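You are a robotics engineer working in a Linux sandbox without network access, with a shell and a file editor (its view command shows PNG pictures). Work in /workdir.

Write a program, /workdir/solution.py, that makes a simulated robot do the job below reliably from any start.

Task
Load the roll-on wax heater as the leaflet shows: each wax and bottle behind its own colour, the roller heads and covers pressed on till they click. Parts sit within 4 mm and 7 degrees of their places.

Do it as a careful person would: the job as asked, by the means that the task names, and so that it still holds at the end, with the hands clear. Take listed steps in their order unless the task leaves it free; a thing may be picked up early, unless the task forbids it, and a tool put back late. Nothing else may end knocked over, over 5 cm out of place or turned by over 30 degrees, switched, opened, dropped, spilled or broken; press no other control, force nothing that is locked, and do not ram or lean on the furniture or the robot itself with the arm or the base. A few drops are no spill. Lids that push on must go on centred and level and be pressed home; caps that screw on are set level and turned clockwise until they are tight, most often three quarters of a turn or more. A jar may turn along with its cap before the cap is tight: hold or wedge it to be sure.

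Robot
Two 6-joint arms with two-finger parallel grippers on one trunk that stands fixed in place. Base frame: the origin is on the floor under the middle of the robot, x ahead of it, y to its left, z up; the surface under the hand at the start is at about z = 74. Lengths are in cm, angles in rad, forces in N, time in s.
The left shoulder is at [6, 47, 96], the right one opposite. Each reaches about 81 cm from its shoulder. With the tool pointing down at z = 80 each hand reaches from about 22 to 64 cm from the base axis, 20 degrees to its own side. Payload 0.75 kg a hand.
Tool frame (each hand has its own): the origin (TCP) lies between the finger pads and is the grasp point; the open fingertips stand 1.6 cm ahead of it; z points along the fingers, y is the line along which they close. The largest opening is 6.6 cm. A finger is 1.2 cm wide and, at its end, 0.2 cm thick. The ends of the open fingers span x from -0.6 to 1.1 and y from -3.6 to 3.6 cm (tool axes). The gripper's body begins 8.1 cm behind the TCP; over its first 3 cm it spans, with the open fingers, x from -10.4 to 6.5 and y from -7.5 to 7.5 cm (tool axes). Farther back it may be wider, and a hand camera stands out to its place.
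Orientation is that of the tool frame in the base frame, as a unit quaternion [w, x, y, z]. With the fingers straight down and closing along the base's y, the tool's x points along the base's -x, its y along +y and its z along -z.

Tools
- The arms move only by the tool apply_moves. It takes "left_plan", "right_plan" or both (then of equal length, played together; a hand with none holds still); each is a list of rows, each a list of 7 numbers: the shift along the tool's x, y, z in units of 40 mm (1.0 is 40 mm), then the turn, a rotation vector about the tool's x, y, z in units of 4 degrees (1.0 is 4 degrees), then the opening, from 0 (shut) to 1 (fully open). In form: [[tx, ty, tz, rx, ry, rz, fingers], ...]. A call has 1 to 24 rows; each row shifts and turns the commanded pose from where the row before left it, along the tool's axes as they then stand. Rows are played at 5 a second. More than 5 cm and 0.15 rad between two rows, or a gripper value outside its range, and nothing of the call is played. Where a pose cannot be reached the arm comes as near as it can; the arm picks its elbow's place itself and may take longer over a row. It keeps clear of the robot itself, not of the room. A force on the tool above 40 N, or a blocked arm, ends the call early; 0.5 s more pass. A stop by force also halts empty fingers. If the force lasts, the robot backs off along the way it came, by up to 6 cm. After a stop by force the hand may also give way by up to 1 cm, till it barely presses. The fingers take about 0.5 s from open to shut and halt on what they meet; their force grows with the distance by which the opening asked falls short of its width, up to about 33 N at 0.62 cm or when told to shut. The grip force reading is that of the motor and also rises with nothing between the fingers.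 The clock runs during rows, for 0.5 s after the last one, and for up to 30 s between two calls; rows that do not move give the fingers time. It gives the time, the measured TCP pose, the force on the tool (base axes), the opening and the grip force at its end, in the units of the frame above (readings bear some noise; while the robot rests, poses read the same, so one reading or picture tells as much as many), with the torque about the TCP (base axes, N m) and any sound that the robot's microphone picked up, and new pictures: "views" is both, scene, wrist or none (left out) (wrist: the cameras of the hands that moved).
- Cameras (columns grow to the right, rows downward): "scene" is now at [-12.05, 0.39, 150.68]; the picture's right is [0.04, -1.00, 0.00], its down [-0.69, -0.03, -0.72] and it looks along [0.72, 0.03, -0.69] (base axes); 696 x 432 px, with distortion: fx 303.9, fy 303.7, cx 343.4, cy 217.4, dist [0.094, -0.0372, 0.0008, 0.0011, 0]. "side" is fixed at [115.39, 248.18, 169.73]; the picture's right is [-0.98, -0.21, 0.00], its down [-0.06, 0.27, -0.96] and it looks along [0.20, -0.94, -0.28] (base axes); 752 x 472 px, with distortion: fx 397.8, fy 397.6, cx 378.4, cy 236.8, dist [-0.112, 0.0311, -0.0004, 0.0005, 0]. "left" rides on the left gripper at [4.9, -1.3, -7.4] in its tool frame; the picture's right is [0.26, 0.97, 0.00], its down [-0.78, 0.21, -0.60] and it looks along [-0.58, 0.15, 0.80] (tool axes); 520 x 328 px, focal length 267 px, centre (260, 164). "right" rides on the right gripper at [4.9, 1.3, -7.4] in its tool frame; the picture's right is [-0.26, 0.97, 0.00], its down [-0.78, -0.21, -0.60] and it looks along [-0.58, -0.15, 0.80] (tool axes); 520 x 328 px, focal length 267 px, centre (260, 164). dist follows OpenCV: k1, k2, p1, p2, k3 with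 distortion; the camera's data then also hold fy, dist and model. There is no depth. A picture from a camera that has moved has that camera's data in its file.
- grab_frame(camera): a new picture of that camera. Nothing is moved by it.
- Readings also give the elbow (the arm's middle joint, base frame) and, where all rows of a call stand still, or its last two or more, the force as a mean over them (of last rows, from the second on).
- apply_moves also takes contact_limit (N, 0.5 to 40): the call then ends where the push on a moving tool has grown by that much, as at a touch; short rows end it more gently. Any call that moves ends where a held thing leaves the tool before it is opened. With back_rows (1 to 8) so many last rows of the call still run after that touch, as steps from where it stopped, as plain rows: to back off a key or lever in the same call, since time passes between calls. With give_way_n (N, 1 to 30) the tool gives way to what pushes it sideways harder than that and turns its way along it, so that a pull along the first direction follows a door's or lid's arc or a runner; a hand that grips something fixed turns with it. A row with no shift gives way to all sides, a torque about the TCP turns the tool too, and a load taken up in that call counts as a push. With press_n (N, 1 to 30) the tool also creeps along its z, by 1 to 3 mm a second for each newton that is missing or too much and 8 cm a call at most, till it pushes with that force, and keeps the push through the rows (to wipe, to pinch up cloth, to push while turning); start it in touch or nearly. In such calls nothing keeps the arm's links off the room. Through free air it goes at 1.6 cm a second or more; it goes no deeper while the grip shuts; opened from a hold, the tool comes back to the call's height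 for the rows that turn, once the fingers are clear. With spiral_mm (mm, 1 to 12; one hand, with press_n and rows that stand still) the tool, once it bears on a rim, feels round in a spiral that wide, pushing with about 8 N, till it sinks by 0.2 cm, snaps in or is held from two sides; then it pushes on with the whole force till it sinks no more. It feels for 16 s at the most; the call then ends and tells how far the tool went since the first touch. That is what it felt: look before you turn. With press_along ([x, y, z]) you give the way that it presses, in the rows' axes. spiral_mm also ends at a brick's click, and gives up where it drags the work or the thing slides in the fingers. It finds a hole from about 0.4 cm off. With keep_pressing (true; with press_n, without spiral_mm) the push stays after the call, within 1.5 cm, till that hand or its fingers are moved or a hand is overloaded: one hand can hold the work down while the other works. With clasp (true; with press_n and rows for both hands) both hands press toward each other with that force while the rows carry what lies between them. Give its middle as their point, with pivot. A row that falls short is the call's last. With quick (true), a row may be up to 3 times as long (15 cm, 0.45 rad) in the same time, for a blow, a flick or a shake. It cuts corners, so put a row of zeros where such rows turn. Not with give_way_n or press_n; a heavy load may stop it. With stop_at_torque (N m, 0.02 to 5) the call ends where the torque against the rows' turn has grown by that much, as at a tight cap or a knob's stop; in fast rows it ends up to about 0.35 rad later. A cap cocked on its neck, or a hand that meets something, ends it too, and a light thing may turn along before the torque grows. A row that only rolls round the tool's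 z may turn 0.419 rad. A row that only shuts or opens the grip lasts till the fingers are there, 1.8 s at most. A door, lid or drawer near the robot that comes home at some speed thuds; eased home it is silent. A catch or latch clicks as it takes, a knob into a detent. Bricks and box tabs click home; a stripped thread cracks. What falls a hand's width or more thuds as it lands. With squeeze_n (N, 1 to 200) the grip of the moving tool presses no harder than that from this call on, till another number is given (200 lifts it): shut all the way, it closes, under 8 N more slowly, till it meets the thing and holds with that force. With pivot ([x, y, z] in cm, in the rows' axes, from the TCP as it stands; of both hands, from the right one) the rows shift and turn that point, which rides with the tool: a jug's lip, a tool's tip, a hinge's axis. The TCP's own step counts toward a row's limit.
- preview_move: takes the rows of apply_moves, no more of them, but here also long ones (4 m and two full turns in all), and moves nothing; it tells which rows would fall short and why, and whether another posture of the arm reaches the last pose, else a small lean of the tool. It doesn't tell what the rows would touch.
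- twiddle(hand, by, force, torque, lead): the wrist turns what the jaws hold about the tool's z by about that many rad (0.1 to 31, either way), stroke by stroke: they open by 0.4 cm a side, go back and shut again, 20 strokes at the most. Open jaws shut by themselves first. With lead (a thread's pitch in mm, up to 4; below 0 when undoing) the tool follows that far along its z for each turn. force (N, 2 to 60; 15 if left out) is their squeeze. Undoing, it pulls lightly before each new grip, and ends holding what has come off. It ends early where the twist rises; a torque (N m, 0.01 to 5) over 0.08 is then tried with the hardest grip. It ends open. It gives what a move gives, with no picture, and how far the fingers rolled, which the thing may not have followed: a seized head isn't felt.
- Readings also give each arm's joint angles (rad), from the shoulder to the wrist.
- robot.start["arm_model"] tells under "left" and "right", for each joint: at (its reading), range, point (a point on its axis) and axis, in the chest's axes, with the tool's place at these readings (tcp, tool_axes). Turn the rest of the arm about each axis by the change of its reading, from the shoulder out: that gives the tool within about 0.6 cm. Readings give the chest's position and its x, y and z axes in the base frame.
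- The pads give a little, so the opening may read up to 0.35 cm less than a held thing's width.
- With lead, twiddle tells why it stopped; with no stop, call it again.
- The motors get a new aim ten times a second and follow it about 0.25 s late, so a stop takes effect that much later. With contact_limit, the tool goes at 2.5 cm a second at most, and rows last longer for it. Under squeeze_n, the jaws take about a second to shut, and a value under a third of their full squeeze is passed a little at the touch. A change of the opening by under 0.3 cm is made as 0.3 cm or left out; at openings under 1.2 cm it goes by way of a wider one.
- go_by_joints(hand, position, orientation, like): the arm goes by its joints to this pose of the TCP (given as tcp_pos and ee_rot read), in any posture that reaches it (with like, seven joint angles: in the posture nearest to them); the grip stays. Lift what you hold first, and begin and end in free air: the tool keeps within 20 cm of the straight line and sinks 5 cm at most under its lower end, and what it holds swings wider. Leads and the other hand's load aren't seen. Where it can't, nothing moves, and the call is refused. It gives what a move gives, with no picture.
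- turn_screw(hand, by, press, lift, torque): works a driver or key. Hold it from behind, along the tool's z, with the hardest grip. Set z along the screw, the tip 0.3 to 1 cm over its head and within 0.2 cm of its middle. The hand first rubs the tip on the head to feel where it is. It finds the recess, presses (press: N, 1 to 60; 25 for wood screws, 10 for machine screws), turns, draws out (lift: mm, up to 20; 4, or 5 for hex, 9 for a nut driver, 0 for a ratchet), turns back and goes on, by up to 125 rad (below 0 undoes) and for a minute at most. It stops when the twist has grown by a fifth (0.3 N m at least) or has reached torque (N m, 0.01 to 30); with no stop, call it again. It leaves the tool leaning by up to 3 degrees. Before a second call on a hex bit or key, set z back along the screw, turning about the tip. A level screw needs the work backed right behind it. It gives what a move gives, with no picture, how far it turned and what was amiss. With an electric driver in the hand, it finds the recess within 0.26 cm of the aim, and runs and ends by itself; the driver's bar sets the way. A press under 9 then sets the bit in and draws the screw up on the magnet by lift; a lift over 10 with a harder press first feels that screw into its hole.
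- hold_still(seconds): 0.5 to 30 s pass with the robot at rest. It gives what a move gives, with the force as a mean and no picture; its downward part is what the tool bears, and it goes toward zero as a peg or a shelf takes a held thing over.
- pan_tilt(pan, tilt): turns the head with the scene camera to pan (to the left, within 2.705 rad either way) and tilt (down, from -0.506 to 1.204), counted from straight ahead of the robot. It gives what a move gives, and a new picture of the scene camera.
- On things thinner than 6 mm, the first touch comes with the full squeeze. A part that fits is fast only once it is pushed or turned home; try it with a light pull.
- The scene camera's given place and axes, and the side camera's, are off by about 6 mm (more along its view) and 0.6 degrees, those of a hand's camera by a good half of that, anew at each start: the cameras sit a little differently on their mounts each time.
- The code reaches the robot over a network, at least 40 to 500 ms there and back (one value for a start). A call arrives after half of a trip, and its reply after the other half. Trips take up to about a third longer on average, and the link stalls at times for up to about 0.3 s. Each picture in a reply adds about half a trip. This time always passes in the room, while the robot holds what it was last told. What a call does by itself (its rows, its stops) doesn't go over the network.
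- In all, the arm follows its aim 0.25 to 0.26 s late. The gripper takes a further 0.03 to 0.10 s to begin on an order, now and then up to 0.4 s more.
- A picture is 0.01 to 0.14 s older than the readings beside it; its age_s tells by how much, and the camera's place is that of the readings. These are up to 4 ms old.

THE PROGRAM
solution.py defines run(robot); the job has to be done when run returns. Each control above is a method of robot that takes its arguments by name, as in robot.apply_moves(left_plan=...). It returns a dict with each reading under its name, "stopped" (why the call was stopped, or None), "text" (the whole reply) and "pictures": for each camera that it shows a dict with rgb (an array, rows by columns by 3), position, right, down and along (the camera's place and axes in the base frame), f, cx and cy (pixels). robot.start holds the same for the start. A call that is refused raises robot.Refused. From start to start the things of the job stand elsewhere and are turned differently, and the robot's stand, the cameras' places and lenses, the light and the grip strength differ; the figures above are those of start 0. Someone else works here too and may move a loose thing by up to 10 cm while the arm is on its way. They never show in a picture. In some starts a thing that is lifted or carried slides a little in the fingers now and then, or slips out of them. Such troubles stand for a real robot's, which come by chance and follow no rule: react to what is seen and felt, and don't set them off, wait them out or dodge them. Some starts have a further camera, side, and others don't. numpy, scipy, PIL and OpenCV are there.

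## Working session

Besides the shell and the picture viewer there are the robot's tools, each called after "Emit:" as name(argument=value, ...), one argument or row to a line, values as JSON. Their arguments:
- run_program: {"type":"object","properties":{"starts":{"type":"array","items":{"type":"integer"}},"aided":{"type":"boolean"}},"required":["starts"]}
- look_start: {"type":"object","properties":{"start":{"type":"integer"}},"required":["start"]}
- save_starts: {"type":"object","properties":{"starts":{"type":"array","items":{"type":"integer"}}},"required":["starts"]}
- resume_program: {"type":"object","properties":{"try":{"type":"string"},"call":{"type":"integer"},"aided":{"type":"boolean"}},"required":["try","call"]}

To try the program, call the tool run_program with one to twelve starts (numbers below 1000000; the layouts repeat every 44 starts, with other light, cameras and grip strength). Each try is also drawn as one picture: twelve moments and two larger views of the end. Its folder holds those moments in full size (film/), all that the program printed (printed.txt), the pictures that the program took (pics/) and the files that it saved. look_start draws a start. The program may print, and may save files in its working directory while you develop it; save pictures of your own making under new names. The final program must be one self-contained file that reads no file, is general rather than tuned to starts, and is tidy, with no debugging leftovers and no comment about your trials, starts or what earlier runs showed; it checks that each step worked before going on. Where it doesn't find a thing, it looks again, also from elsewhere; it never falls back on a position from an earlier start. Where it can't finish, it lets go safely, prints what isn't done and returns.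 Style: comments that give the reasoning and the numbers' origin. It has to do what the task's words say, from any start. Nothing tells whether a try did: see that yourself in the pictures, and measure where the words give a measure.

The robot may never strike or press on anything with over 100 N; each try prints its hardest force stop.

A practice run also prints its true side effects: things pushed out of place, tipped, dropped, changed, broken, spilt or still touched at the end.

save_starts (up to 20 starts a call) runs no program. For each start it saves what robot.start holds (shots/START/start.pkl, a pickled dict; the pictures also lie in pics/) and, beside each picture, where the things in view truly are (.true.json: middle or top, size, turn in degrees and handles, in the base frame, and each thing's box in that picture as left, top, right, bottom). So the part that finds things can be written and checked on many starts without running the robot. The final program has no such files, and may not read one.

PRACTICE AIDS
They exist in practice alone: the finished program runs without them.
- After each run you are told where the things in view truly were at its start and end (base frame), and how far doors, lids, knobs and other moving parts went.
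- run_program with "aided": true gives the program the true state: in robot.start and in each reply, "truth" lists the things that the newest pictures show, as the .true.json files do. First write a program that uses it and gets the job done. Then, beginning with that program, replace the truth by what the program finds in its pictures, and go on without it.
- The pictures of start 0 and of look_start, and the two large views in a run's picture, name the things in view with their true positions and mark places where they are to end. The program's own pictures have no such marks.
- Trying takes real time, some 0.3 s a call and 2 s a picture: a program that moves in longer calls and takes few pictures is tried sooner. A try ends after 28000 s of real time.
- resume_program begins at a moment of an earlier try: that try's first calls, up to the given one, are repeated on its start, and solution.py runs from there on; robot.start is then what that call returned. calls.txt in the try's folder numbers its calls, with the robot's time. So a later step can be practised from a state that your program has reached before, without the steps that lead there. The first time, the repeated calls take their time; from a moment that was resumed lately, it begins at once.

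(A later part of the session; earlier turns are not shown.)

```bash
cd /workdir && cat src/h_take.py src/j_job.py
```

```text
class Grip:
    """How a hand is to take a part: the tool's pose in the part's frame, and the part's width there.

    The fingers open by `spare` a side. `hold` is the part's pose in the tool once they have shut."""

    def __init__(self, hand, tool, width, spare=0.9, hold=None):
        self.hand, self.tool, self.width = hand, tool, width
        self.opening, self.hold = min(width + 2 * spare, WIDEST), hold or tool.inverse()

    def like(self, other):
        """Whether the two close along the same line of the part, the same way round."""
        return other is None or self.hold.R[1] @ other.hold.R[1] > 0.99


class Taker(Docker):
    """Picks parts up, and stands those on the table that cannot go to their seats as they are."""
    TILTS = (0, -10, 10, -18, 18, -25, 25, -32, 32)

    def setting(self, hand, seat, hold, spare=12):
        """How to turn a part that is held like this on its seat: (cost, its pose there), or None.

        The readings' error in that posture may not be known yet, hence the `spare` degrees."""
        place, options = self.place_of(seat), []
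        for yaw in seat.kind.yaws:
            pose = place * standing(0, 0, 0, yaw)
            tool = pose * hold.inverse()
            if all(hand.reaches(tool.shifted(height * EZ), spare) for height in (0, max(seat.kind.entry + 3, seat.kind.over + 2))):
                beside = [body for body in self.loaded if not (seat.below and body is seat.below.part)]
                room = gap(hand.bodies(tool, seat.kind.opening)[:2], [*beside, self.PLINTH], 2.0)
                if room > 0.5:
                    # The gripper's long side is best turned away from the other hand, which watches.
                    options.append((8 * (2 - room) + 2 * abs(hand.joints(tool)[5]) + 2 * hand.side * tool.R[1, 0], pose))
        return min(options, key=lambda o: o[0], default=None)

    def elbow_room(self, part, grip):
        """How far, up to 1 cm, the hand stays from other things as it comes in for this grip.

        The arm refuses to come within a centimetre of the robot's plinth, so that counts as nearer."""
        tool = part.pose * grip.tool
        way = [grip.hand.bodies(tool.shifted(-back * tool.R[:, 2]), grip.opening) for back in (0, 3, 7)]
        return min(gap(way[0] + way[1], self.things(part), 1), gap(sum(way, []), [self.PLINTH], 2) - 1)

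    def qualms(self, hand, tool):
        """The cost of a grip for each time that one within 3 cm and 12 degrees of it has failed."""
        misses = [tool.twist_from(pose) for other, pose in self.failures if other is hand]
        return 20 * sum(np.linalg.norm(m[3:]) < 3 and np.linalg.norm(m[:3]) < np.radians(12) for m in misses)

    def plan(self, seat, part, before=None):
        """The plainest grip in which a hand can bring a standing part to the seat, or None.

        A tilt about the line of closing brings the wrist nearer at no cost. A tip across that
        line tips the part as the fingers shut, so it is kept for what is out of reach otherwise."""
        kind, options, best = seat.kind, [], (np.inf, None)
        tips = [0] if kind.shape.round else [0, -6, 6, -12, 12, -17, 17, -22, 22, -27, 27]
        for hand, yaw, tilt, tip in itertools.product([before.hand] if before else self.hands, kind.yaws, self.TILTS, tips):
            grip = Grip(hand, kind.grip(yaw, tilt, tip), kind.thickness, hold=kind.grip(yaw, tilt).inverse())
            tool = part.pose * grip.tool
            if part.pose.lean < 12 and grip.like(before) and hand.reaches(tool, 5):
                cost = abs(tilt) + 1.5 * abs(tip) + 2 * abs(hand.joints(tool)[5])
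                options.append((cost + self.qualms(hand, tool), grip))
        for cost, grip in sorted(options, key=lambda o: o[0]):
            if cost > best[0]:
                break
            room = self.elbow_room(part, grip)
            setting = room > 0.3 and self.setting(grip.hand, seat, grip.hold)
            if setting and cost + setting[0] + 30 * (1 - room) < best[0]:
                best = (cost + setting[0] + 30 * (1 - room), grip)
        return best[1]

    @staticmethod
    def turns_left(shape, R):
        """How many quarter turns about a line of closing a part in this attitude is from standing."""
        if abs(R[2, 2]) > 0.7:
            return 0 if R[2, 2] > 0 else 2
        return 1 if shape.size[np.argmin(np.abs(R[2, :2]))] < WIDEST - 0.5 else 1.9

    def headroom(self, tool):
        """How far the gripper's body, which begins 8.1 cm behind the TCP, is above the trays' rims."""
        points = gripper_shape(WIDEST).hull
        return tool.carry(points[points[:, 2] < -8])[:, 2].min() - self.RIMS

    def benches(self, hand):
        """Bare table: in the 40 cm wide aisle that the dock came from, and nearer than the trays."""
        return [np.array([x, y, TABLE]) for x, y in (
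            (42, self.aisle + 13 * hand.side), (42, self.aisle), (29, 29 * hand.side), (29, 39 * hand.side))]

    def awkwardness(self, part, pose):
        """What it would cost to stand a part up from this pose, coming from over its top end.

        The gripper can lean 36 degrees with its long side down, and 57 with its camera down."""
        if pose.lean < 45:
            return 0
        # A cover on its broad side has to go by way of its narrow one, so it is rolled instead.
        end = 0 if part.shape.clear and abs(pose.R[2, 1]) > 0.7 else 2
        heading, cost = turn(EZ, np.degrees(np.arctan2(*pose.R[1::-1, end]))), 0
        for R in (turn(EY, 36) @ DOWN, turn(EY, 57) @ turn(EZ, 180) @ DOWN):
            tool = Pose(Body(part.shape, pose).middle, heading @ R)
            cost += min([2 * max(20 - hand.leeway(tool), 0) for hand in self.hands if hand.reaches(tool, 4)
                         and gap(hand.bodies(tool, WIDEST)[:2], self.things(part), 2) == 2], default=60)
        return cost

    def landing(self, hand, part, hold):
        """Where to put down a part that is held like this: (cost, its pose there), or None.

        A squat part need not be turned all the way: from 28 degrees it falls upright by itself."""
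        shape, options, best = part.shape, [], (np.inf, None)
        leaning = [turn(EX, lean) for lean in (-28, 28) if shape.size[2] < 1.3 * shape.size[1]]
        for R in (R @ turn(EZ, end) for R in shape.rests + leaning for end in range(0, 360, 90 if shape.round else 180)):
            tool = shape.resting(R, self.HOME.p) * hold.inverse()
            tilt, headroom = 180 - tool.lean, self.headroom(tool)
            if abs(tool.R[2, 1]) > 0.26 or tilt > 92 or headroom < 0.3:
                continue
            cost = 150 * self.turns_left(shape, R) + 30 * (0.7 < R[2, 2] < 0.99) + tilt ** 2 / 200 + 10 * max(2 - headroom, 0)
            for (rank, bench), yaw in itertools.product(enumerate(self.benches(hand)), range(0, 360, 30)):
                pose = shape.resting(turn(EZ, yaw) @ R, bench)
                leeway = min(hand.leeway((pose * hold.inverse()).shifted(height * EZ)) for height in (0, 6))
                # A standing part gains nothing by coming back to where it was.
                idle = part.pose.lean < 30 and np.linalg.norm(bench - part.pose.p) < 6
                if leeway > 3:
                    options.append((cost + 4 * rank + 2 * max(20 - leeway, 0) + 40 * idle, pose))
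        for cost, pose in sorted(options, key=lambda o: o[0]):
            if cost >= best[0]:
                break
            cost += self.awkwardness(part, pose)
            if cost < best[0] and gap([Body(shape, pose)], self.things(part), 3.5) == 3.5 \
                    and gap(hand.bodies(pose * hold.inverse(), WIDEST)[:2], [*self.things(part), self.PLINTH], 2) == 2:
                best = (cost, pose)
        return best[1] and best

    @staticmethod
    def grasps(part, axis, R):
        """Where a tool that is turned like this in a part's frame can shut along one of its axes:
        (cost, width, TCP). Among close neighbours it comes less far down, or takes it near an end."""
        shape = part.shape
        length, shoulder = shape.size[0], shape.blocks[0, 5]
        if shape.size[axis] > WIDEST - 0.6:
            # A hand piece is too long for the fingers, but the collar on its shoulders is not.
            # Their last 1.4 cm come down beside it, up against the shoulders.
            lead = min(R[2] @ corner for z in (1.7, 0.3) for corner in finger_corners(0, 1, z))
            point = (0, 0.5 * part.pose.R[2, 1] - R[1] @ (0.35, 0, 1.7), shoulder - lead)
            return [(40 + 40 * max(R[2, 2], -0.4), (length + 5.8) / 2, point)] if not shape.clear and R[2, 2] < 0.15 else []
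        points = [(0, (0, 0, shoulder / 2)), (2, (0, 0, 0.8 * shoulder)), (12, (0, 0, shoulder - 0.4))]
        if part.pose.lean < 30 and not shape.round:
            points += [(cost + 10, (x, 0, z)) for cost, (_, _, z) in points for x in (0.9 - length / 2, length / 2 - 0.9)]
        return [(cost, shape.size[axis], np.where(np.arange(3) == axis, shape.size[2] / 2 * EZ, point) - R @ (0.35, 0, 1.1))
                for cost, point in points]

    def plan_move(self, part, before=None):
        """The grip that brings a part to a bench nearest to standing, however it lies; or None."""
        shape, options, tried, best = part.shape, [], set(), (np.inf, None)
        for axis, sign, tilt in itertools.product(range(2 + shape.clear), (1, -1), range(-60, 61, 6)):
            closing = sign * part.pose.R[:, axis]
            if abs(closing[2]) > 0.5:
                continue
            ahead = turn(closing, tilt) @ unit(closing * closing[2] - EZ)
            R = np.c_[np.cross(closing, ahead), closing, ahead]
            for cost, width, point in self.grasps(part, axis, part.pose.R.T @ R):
                tool = Pose(part.pose.carry(point), R)
                tool = tool.shifted(max(TABLE + 0.5 - (tool.p + fingertip(R, width + 1))[2], 0) * EZ)
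                for hand, spare in itertools.product([before.hand] if before else self.hands, (0.9, 0.45)):
                    grip = Grip(hand, part.pose.inverse() * tool, width, spare)
                    if grip.like(before) and all(hand.reaches(tool.shifted(-back * ahead), 1 if before else 4) for back in (0, 5)):
                        options.append((cost + tilt ** 2 / 170 + 50 * (width + 1.6 - grip.opening) + 2 * self.qualms(hand, tool), grip))
        for cost, grip in sorted(options, key=lambda o: o[0]):
            # No single turn gains more than a quarter.
            if cost + 150 * np.ceil(max(self.turns_left(shape, part.pose.R) - 1, 0)) > best[0]:
                break
            # Of the grips that differ only in where they take hold, the plainest that has room will do.
            key = (grip.hand, *grip.tool.R.round(2).flat)
            room = key not in tried and self.headroom(part.pose * grip.tool) > 0.3 and self.elbow_room(part, grip)
            if room > 0.1 and (before or grip.hand.reaches(self.lookout(part, grip))):
                tried.add(key)
                landing = self.landing(grip.hand, part, grip.hold)
                if landing and cost + landing[0] + 30 * (1 - room) < best[0]:
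                    best = (cost + landing[0] + 30 * (1 - room), grip)
        return best[1]

    @staticmethod
    def way_back(tool, top):
        """The shift back along the tool's axis that brings the fingertips to the height `top`."""
        return (top - (tool.p + fingertip(tool.R))[2]) / abs(tool.R[2, 2]) * -tool.R[:, 2]

    def lookout(self, part, grip):
        """The first look at a part is from above all loose things, in case one has been moved."""
        tool = part.pose * grip.tool
        way = self.way_back(tool, max(TRAY + 13, part.corners[:, 2].max() + 2.5))
        return self.raised(grip.hand, tool.shifted(way * min(1, 14 / np.linalg.norm(way))), 2.5)

    def seize(self, part, grip, plan):
        """Picks a part up. `plan` renews the grip for what its camera shows."""
        hand, tool = grip.hand, part.pose * grip.tool
        if gap(hand.bodies(tool), self.other(hand).bodies(), 8) < 8:
            self.park(self.other(hand))
        hand.fingers = 1
        self.confirm(hand, self.travel(hand, self.lookout(part, grip), views="wrist"), part)
        for attempt in range(5):
            grip = plan(grip)
            if grip is None:
                raise Trouble("the part is out of reach or hemmed in")
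            # The next ones are from where the fingertips are 1 cm above its top.
            tool = part.pose * grip.tool
            way = self.way_back(tool, part.corners[:, 2].max() + 1)
            self.confirm(hand, hand.settle(tool.shifted(way), tool.R[:, 2], views="wrist"), part)
            tool = part.pose * grip.tool
            miss = tool.shifted(way).twist_from(hand.pose)
            if np.linalg.norm(miss[3:]) < min(0.7, 0.2 + (grip.opening - grip.width) / 3 + 0.1 * attempt) \
                    and np.linalg.norm(miss[:3]) < np.radians(3 + attempt) and hand.reaches(tool, -2):
                break
        else:
            raise Trouble("the hand did not come to rest over the part")
        hand.fingers, hand.across, hand.hold = grip.opening / WIDEST, grip.width, grip.hold
        # Near the table a fingertip may come down on a tray's rim; it is then deep enough.
        if hand.meets(tool.shifted(0.7 * way), tool, stride=1.0, contact_limit=14) and hand.pose.p[2] > tool.p[2] + 0.9:
            raise Trouble("the fingers met something on their way down")
        tip = abs((grip.hold * grip.tool).R[2, 1])
        if tip > 0.01:
            # Shutting lightly, the hand follows the part's top as it tips about its foot.
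            hand.fingers = 0
            foot = part.pose.p + (grip.width / 2 * tip + 0.1) * EZ
            hand.go(Pose(foot - tool.R @ hand.hold.p, tool.R), stride=0.5, squeeze_n=4)
        hand.grip(0, squeeze_n=200)
        if not hand.grips:
            part.astray = True
            raise Trouble(f"the fingers missed the part (opening {hand.width:.1f} cm)")
        self.loose.remove(part)
        hand.held = part
        hand.go(self.raised(hand, hand.pose, 2.5), stride=1.5)
        self.check_grip(hand)

    def check_grip(self, hand):
        if not hand.grips:
            raise Trouble(f"the part has left the fingers (opening {hand.width:.1f} cm)")

    def set_down(self, hand):
        """Puts the held part on a bench, upright if the grip allows; it is then to be looked at anew."""
        part = hand.held
        landing = self.landing(hand, part, hand.hold)
        if landing is None:
            raise Trouble("there is no place to put the part down")

        def tool(height):
            return landing[1].shifted(height * EZ) * hand.hold.inverse()

        self.park(self.other(hand))
        self.travel(hand, self.raised(hand, tool(0), 2.5))
        self.check_grip(hand)
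        hand.settle(tool(1.5), -EZ)
        hand.meets(tool(-0.6), stride=0.5, contact_limit=8)
        hand.grip(WIDEST)
        hand.held, part.pose, part.astray = None, landing[1], True
        self.loose.append(part)
        hand.go(self.raised(hand, hand.pulled_in(hand.pose.shifted(-3 * hand.pose.R[:, 2] + EZ)), 2.5), stride=1.0)

    def take(self, seat):
        """Picks up a part for this seat and gives the hand, or None if none is to be had.

        A part that has fallen or is hemmed in, or else a neighbour of it, is first moved to a bench."""
        for _ in range(6):
            self.find_strays(seat.kind.shape)
            parts = sorted((body for body in self.loose if body.shape is seat.kind.shape), key=lambda b: b.pose.p[0])
            neighbours = [body for body in self.loose if body not in parts and gap([body], parts, 3) < 3]
            ways = [(part, partial(self.plan, seat, part), True) for part in parts] \
                + [(part, partial(self.plan_move, part), False) for part in parts + neighbours]
            for part, plan, ready in ways:
                if grip := plan():
                    break
            else:
                return None
            tool = part.pose * grip.tool
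            try:
                self.seize(part, grip, plan)
            except Trouble:
                self.failures.append((grip.hand, tool))
                raise
            if ready:
                return grip.hand
            self.set_down(grip.hand)
        return None


class Job(Loader):
    """Works through the leaflet, and begins a step afresh when it goes wrong."""

    def withdraw(self, hand, seat):
        """Gets a hand clear, straight up, and takes note if it has lost its part."""
        part = hand.held
        if part and not hand.grips:
            hand.held, part.pose = None, hand.pose * hand.hold
            if seat and np.linalg.norm((part.pose.p - self.place_of(seat).p)[:2]) < 1 and seat.hand is hand:
                seat.part, part.pose = part, Pose(self.place_of(seat).p, part.pose.R)
            else:
                part.pose, part.astray = standing(*part.pose.p[:2], TABLE, part.pose.yaw), True
                self.loose.append(part)
        if not hand.held and hand.fingers < 1:
            hand.grip(min(hand.width + 1.8, WIDEST))
        if self.room(hand, hand.pose, ()) < 2.5:
            hand.go(self.raised(hand, hand.pose, 3), stride=1.5)

    def regroup(self, seat, attempt):
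        """Clears the hands. Where trouble lasts, finds the dock anew and gives up the present grip."""
        for hand in self.hands:
            self.withdraw(hand, seat)
        if attempt > 1:
            self.find_dock()
            if any(seat.part for seat in self.seats) or any(hand.held for hand in self.hands):
                self.locate_dock()
            else:
                self.slide_dock()
        for hand in self.hands:
            if hand.held and (attempt % 2 or (hand.pose * hand.hold).lean > 45):
                self.set_down(hand)

    def fill(self, seat):
        """Gets a seat filled in seven tries at the most, and leaves both hands empty."""
        for attempt in range(7):
            with self.reported(seat.name):
                if attempt:
                    self.regroup(seat, attempt)
                if not seat.part:
                    hand = next((hand for hand in self.hands if hand.held), None) or self.take(seat)
                    if hand is None:
                        return print(f"{seat.name}: no such part is in sight and within reach")
                    self.put(hand, seat)
                return self.secure(seat)
        self.let_go(seat)

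    def let_go(self, seat=None):
        for hand in self.hands:
            with self.reported(f"letting go with the {hand.name} hand"):
                self.withdraw(hand, seat)
                if hand.held:
                    self.set_down(hand)

    def prepare(self):
        """Finds everything, and brings the dock within reach. Gives whether that worked."""
        for _ in range(3):
            with self.reported("dock"):
                self.let_go()
                self.find_dock()
                if not self.loose:
                    self.survey()
                self.slide_dock()
                return True
        return False

    @contextmanager
    def reported(self, step):
        """Ends a step that goes wrong, and says why."""
        try:
            yield
        except (Trouble, self.robot.Refused) as trouble:
            print(f"{step}: {trouble}")


def run(robot):
    job = Job(robot)
    if job.prepare():
        # A part that was hemmed in may be free once the others are gone, hence a second round.
        for seat in 2 * job.seats:
            if not seat.done and (seat.after is None or seat.after.done):
                job.fill(seat)
    job.let_go()
    for hand in job.hands:
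        with job.reported(f"clearing the {hand.name} hand"):
            job.park(hand)
    left = [seat.name for seat in job.seats if not seat.done]
    print("Not done: " + ", ".join(left) + "." if left else "The wax heater is loaded.")
```

```bash
cd /workdir && cat src/e_eye.py src/f_table.py src/h_dock.py
```

```text
# ------------------------------------------------------------------- hands
class Hand(Arm):
    """An arm with its camera and with what it holds (`hold` is that part's pose in the tool)."""
    FOREARM = block_shape((7, 7, 33))

    def __init__(self, robot, name):
        super().__init__(robot, name)
        self.mount = self.held = self.hold = self.across = None

    @property
    def grips(self):
        """Whether the opening is the width `across` the part; the pads give by up to 0.35 cm."""
        return -0.5 < self.width - self.across < 0.25 and self.width < WIDEST - 0.1

    def calibrate(self, picture):
        """Finds how the camera really sits on the hand, from the outline of the open fingers."""
        view = View(picture, self.read, sigmas(0.4, 0.4, 0.35, 0.5))
        view.prior, view.mount, results = view.mount, Pose(), []
        fingers = Body(finger_outline(), Pose())
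        # The camera is 9 cm from the fingers: 3 mm along its view shift each of them by 3 pixels.
        for depth in np.linspace(-1.2, 1.2, 9):
            view.frame = view.prior.shifted(depth * view.prior.R[:, 2])
            lock(view, [fingers], reach=1.2, rolls=[0])
            fit([view], [fingers], blurs=(2, 1.3, 0.8))
            results.append((fingers.support, view.frame))
        self.mount = max(results, key=lambda r: r[0])[1]

    def view(self, reply=None):
        """The hand camera's picture in a reply, or a new one."""
        picture = (reply or self.robot.grab_frame(camera=self.name))["pictures"][self.name]
        # The readings are off by degrees, but they place the TCP to 2 or 3 mm.
        view = View(picture, self.read, sigmas(3, 3, 0.25, 0.25))
        view.mount, view.watching = self.mount, False
        view.frame, view.prior = self.pose, Pose(self.read.p, self.pose.R)
        covered = sum(view.patch(view.frame.carry([c for z in (1.7, -5) for c in finger_corners(self.width, side, z)]))
                      for side in (-1, 1))
        view.free = cv2.dilate(covered, np.ones((7, 7), np.uint8)) == 0
        return view

    def aimed(self, target, azimuth, elevation, distance, below=0):
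        """The pose whose camera looks at the target toward this azimuth, from this far above.

        The target then lies `below` degrees from the picture's middle, away from the fingers."""
        ray = turn(EZ, azimuth) @ turn(EY, elevation) @ EX
        # The camera's axis is tipped 36 degrees from the tool's z. It sits to one side: a nearly
        # level ray passes midway between the fingers if it is turned by 9 degrees.
        aside = 9 * self.side * (elevation < 50)
        R = turn(EZ, azimuth - aside) @ turn(EY, elevation - below - 54) @ DOWN
        return Pose(target - distance * ray - R @ self.mount.p, R)

    def bodies(self, pose=None, width=None):
        """The gripper, the forearm and what is held, as they stand now or would at this pose."""
        pose = pose or self.pose
        q = self.joints(pose)
        fore = Rotation.from_euler("ZY", [q[0], q[1] + q[2]]).as_matrix()
        bodies = [Body(gripper_shape(round(width or self.width, 1)), pose),
                  Body(self.FOREARM, Pose(self.wrist(pose) - self.fore * fore[:, 2], fore))]
        return bodies + ([Body(self.held.shape, pose * self.hold)] if self.held else [])


# ------------------------------------------------------------------ the table
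class Kind:
    """A kind of part. Heights count from its foot.

    tips: how far down the fingertips come. They take it across its thickness, and stay above
    what receives it.
    rest: how high it sits on what receives it. entry: how far above that it first meets it.
    over: how far above that it is clear of all that it has to pass on the way."""

    def __init__(self, name, shape, tips, rest, entry, over=0, clicks=False):
        self.name, self.shape, self.tips, self.rest = name, shape, tips, rest
        self.entry, self.over, self.clicks, self.thickness = entry, max(over, entry), clicks, shape.size[1]
        # The fingers thicken outward, so among neighbours they open by no more than 9 mm a side.
        self.opening = self.thickness + 1.8
        self.yaws = range(0, 360, 30 if shape.round else 180)

    @lru_cache(maxsize=None)
    def grip(self, yaw, tilt, tip=0):
        """The tool in the part's frame: tilted about the line of closing, tipped across it."""
        R = turn(EZ, yaw) @ turn(EX, tip) @ turn(EY, tilt) @ DOWN
        return Pose((0, 0, self.tips - fingertip(turn(EY, tilt) @ DOWN)[2]), R)


class Seat:
    """A place in or on a receiver: the dock, or the part in the seat `below`.

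    It is filled only once that seat is, and the one that it shuts in (`after`)."""

    def __init__(self, name, kind, below=None, at=(0, 0), after=None):
        self.name, self.kind, self.below, self.after = name, kind, below, after or below
        self.offset, self.part, self.done = Pose((*at, kind.rest)), None, False
        self.foot = self.offset.p + (below.foot if below else 0)
        # Of the work on it: the hand, its turn at the seat, and the other hand's poses for watching.
        self.hand = self.attitude = self.posts = None


def leaflet():
    """All seats in the leaflet's order. Within a step, the parts nearer in their tray come first."""
    piece = Kind("hand piece", piece_shape(), 5.0, PLATE, RIM - PLATE)
    head = Kind("roller head", head_shape(), 0.3, 9.8, 1.0, clicks=True)
    cover = Kind("cover", cover_shape(), 3.0, 7.8, 0.7, over=5.4, clicks=True)
    pieces = {wax: Seat(f"{wax} hand piece", piece, at=SOCKETS[wax]) for wax in WAXES}
    cartridges = {wax: Seat(f"{wax} cartridge", Kind("cartridge", cartridge_shape(wax), 8.4, FLOOR, 8.5 - FLOOR),
                            pieces[wax]) for wax in ("aloe", "honey", "rose")}
    heads = {wax: Seat(f"{wax} roller head", head, cartridges[wax]) for wax in WAXES[::-1]}
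    covers = [Seat(f"{wax} cover", cover, pieces[wax], after=heads[wax]) for wax in WAXES[::-1]]
    bottles = [Seat(f"{colour} bottle", Kind("bottle", bottle_shape(colour), 4.2, PLATE, RIM - PLATE), at=at)
               for colour, at in RINGS.items()]
    return [*pieces.values(), *cartridges.values(), *heads.values(), *covers, *bottles]


class Table:
    """What stands where, and the ways of the hands through it."""
    # The robot's own plinth, as measured in the pictures, and the height of the trays' rims.
    PLINTH = Body(block_shape((8, 130, 9.3)), Pose((13, 0, TABLE)))
    RIMS = TABLE + 1.2

    def __init__(self, robot):
        self.robot = robot
        self.hands = [Hand(robot, name) for name in ("left", "right")]
        for hand in self.hands:
            hand.calibrate(robot.start["pictures"][hand.name])
        self.seats, self.loose, self.dock, self.aisle = leaflet(), [], None, 0
        self.failures = []

    def other(self, hand):
        return self.hands[hand is self.hands[0]]

    @property
    def loaded(self):
        """The dock and the parts on it."""
        return ([self.dock] if self.dock else []) + [seat.part for seat in self.seats if seat.part]

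    def things(self, *without):
        return [body for body in self.loaded + self.loose if body not in without]

    def place_of(self, seat):
        return (seat.below.part if seat.below else self.dock).pose * seat.offset

    def room(self, hand, pose, others=None):
        """How far a hand at this pose is from all things and from the other hand, or from `others`."""
        own = hand.bodies(pose)
        others = self.other(hand).bodies() if others is None else others
        lowest = min(body.pose.carry(body.shape.hull)[:, 2].min() for body in own)
        return gap(own, [*self.things(), self.PLINTH, *others], min(lowest - self.RIMS, 5))

    def raised(self, hand, pose, room, way=EZ, others=()):
        """The pose, moved along `way` till the hand has this much room."""
        for height in np.arange(0, 22, 0.5):
            higher = hand.pulled_in(pose.shifted(height * way))
            if self.room(hand, higher, others) >= room:
                break
        return higher

    def travel(self, hand, goal, **options):
        """Brings a hand to a pose in free air, by the least detour that keeps 2.5 cm from everything.

        A detour goes up, or to the hand's own side, which is away from the other hand."""
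        hand.catch_up()
        hand.error = hand.recalled(goal)
        start, goal = hand.as_true(hand.aim), hand.pulled_in(goal)
        least = min(2.5, self.room(hand, start) - 0.2, self.room(hand, goal) - 0.2)
        routes = []
        for rise, aside in [(None, 0), *sorted(itertools.product((0, 3, 6, 10, 15), (0, 4, 9)), key=sum)]:
            route = [goal]
            if rise is not None:
                top = max(start.p[2], goal.p[2]) + rise
                route[:0] = [hand.pulled_in(pose.shifted((0, aside * hand.side, top - pose.p[2]))) for pose in (start, goal)]
            if not all(hand.reaches(pose, -3) for pose in route):
                continue
            spare = 0
            for pose in (pose for a, b in zip([start] + route, route) for pose in hand.between(a, b, 2.5)):
                # Only the first and last 4 cm may be as tight as the ends are.
                at_end = min(np.linalg.norm(pose.p - end.p) for end in (start, goal)) < 4
                spare = min(spare, self.room(hand, pose) - (least if at_end else 2.5))
                if spare < -1.2:
                    break
            routes.append((spare, route))
            if spare == 0:
                break
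        spare, route = max(routes, key=lambda r: r[0], default=(-np.inf, None))
        if spare < -1.2:
            raise Trouble(f"the {hand.name} hand has no free way")
        return hand.go(*route, **options)

    def park(self, hand):
        """Beside its own shoulder a hand is out of the other's way and of the head camera's view."""
        place = Pose((24, 52 * hand.side, 100), DOWN)
        if np.linalg.norm(hand.pose.p - place.p) > 3:
            self.travel(hand, place)


class Docker(Surveyor):
    """Brings the dock to where both arms reach all of it from above, its labels toward the robot."""
    HOME = standing(28, 0, TABLE, -90)

    def dock_way(self, straight):
        """Poses 2 cm or 8 degrees apart: `straight` cm toward the robot, on to the middle between
        the trays' near ends, where there is room to turn, round, and home."""
        here = self.dock.pose
        x, y = here.p[:2]
        stops = [(x, y, here.yaw)]
        yaw = here.yaw + wrap(self.HOME.yaw - here.yaw)
        if x > 32:
            stops += [(max(x - straight, min(41, x)), y, here.yaw), (min(41, x), self.aisle, here.yaw),
                      (min(41, x), self.aisle, yaw), (28, self.aisle, yaw)]
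        stops = np.array(stops + [(*self.HOME.p[:2], yaw)])
        way = [here]
        for a, b in zip(stops, stops[1:]):
            count = int(np.linalg.norm((b - a) / (2, 2, 8)) + 0.9)
            way += [standing(*stop[:2], TABLE, stop[2]) for stop in np.linspace(a, b, count + 1)[1:]]
        return way

    def dock_plan(self, hands):
        """The hand and the grip on a socket that leave the least of the way: (hand, grip, poses).

        Turning the dock by an outer socket would pry the fingers open, so those only tow it."""
        options = []
        for straight, hand, wax, yaw, tilt, tip in itertools.product(
                (0, 9), hands, WAXES, (0, 180), (0, -12, 12, -24, 24, -35, 35), (0, -8, 8)):
            grip = Pose((*SOCKETS[wax], RIM + 0.2 + 0.006 * abs(tilt)),
                        turn(EZ, yaw) @ turn(EX, tip) @ turn(EY, tilt) @ DOWN)
            # Tilted far toward its long side, the gripper would come down on the dock.
            if grip.R[2, 0] > 0.45 or not hand.reaches(self.dock.pose * grip, 5):
                continue
            way, poses = self.dock_way(straight), []
            for pose in way:
                tool = pose * grip
                if not hand.reaches(tool, 5) or gap(hand.bodies(tool), [*self.loose, self.PLINTH], 1.5) < 1.5 \
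                        or poses and np.abs(hand.joints(tool) - hand.joints(poses[-1] * grip)).max() > 0.6 \
                        or wax != "rose" and (len(poses) > 6 or abs(wrap(pose.yaw - way[0].yaw)) > 1):
                    break
                poses.append(pose)
            if len(poses) > min(2, len(way) - 1):
                cost = len(way) - len(poses) + 0.05 * abs(tilt) + 0.4 * abs(tip) + 0.3 * straight + 2 * (wax != "rose")
                options.append((cost, hand, grip, poses))
        if not options:
            raise Trouble("the dock is out of reach")
        return min(options, key=lambda o: o[0])[1:]

    def sight_dock(self, hand, reply):
        """Whether this hand's picture shows the dock where it is thought to be; refines both."""
        view = hand.view(reply)
        if lock(view, self.loaded, self.loose, reach=3.5) < 0.5:
            return False
        seen = Body(self.dock.shape, self.dock.pose, sigmas(0.05, 1.0, 1.2, 0.03))
        fit([view], [seen], self.things(self.dock), (1.6, 1, 0.8))
        self.move_load(seen.pose)
        hand.learn(view)
        return True

    def locate_dock(self):
        """The head camera places the dock to a centimetre; a hand above it does so to 3 mm."""
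        for hand in (hand for hand in self.hands if not hand.held):
            self.park(self.other(hand))
            hand.fingers = 1
            above = self.dock.pose * Pose((-11 * hand.side, 0, RIM + 4), turn(EZ, 90 - 90 * hand.side) @ DOWN)
            if self.sight_dock(hand, self.travel(hand, self.raised(hand, above, 3), views="wrist")):
                return
        raise Trouble("the hands do not see the dock")

    def slide_dock(self):
        """The dock is heavier than a hand's payload, so it is slid, with a part of its weight lifted."""
        for _ in range(8):
            miss = self.HOME.twist_from(self.dock.pose)
            if np.linalg.norm(miss[3:5]) < 2 and abs(miss[2]) < np.radians(6):
                return self.locate_dock()
            hand, grip, _ = self.dock_plan(self.hands)
            self.park(self.other(hand))
            above = self.raised(hand, (self.dock.pose * grip).shifted(10 * EZ), 3)
            try:
                if self.sight_dock(hand, self.travel(hand, above, views="wrist")):
                    self.drag_dock(hand)
            except Trouble as trouble:
                print(trouble)
            self.find_dock()
        raise Trouble("the dock could not be brought within reach")

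    def drag_dock(self, hand):
        _, grip, way = self.dock_plan([hand])
        way = [way[0].inverse() * pose for pose in way]
        above = self.raised(hand, (self.dock.pose * grip).shifted(4.5 * EZ), 2.0)
        if not self.sight_dock(hand, self.travel(hand, above, views="wrist")):
            return
        # The socket is 4.92 cm across: the open fingers clear it by 8 mm a side.
        way = [self.dock.pose * pose for pose in way]
        hand.settle(hand.pulled_in((way[0] * grip).shifted(2.5 * EZ)), -EZ)
        try:
            hand.go(way[0] * grip, stride=1.0)
            hand.grip(0, squeeze_n=200)
            if abs(hand.width - 4.9) > 0.45:
                raise Trouble("the fingers missed the dock's socket")
            # The closing fingers have squared the hand. A command 1.8 cm higher lifts some 10 N.
            grip = Pose(grip.p, (way[0].inverse() * hand.pose).R)
            way = way[:1] + list(itertools.takewhile(lambda pose: hand.reaches(pose * grip, -2), way[1:]))
            lift = 1.0 if grip.p[0] else 1.8
            hand.go(*[(pose * grip).shifted(lift * EZ) for pose in way], stride=1.5)
            hand.go(way[-1] * grip, stride=0.6)
        finally:
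            hand.grip(WIDEST)
            left = hand.pose * grip.inverse()
            self.move_load(standing(*left.p[:2], TABLE, left.yaw))
            hand.go(hand.pulled_in(hand.pose.shifted(7 * EZ)))
```

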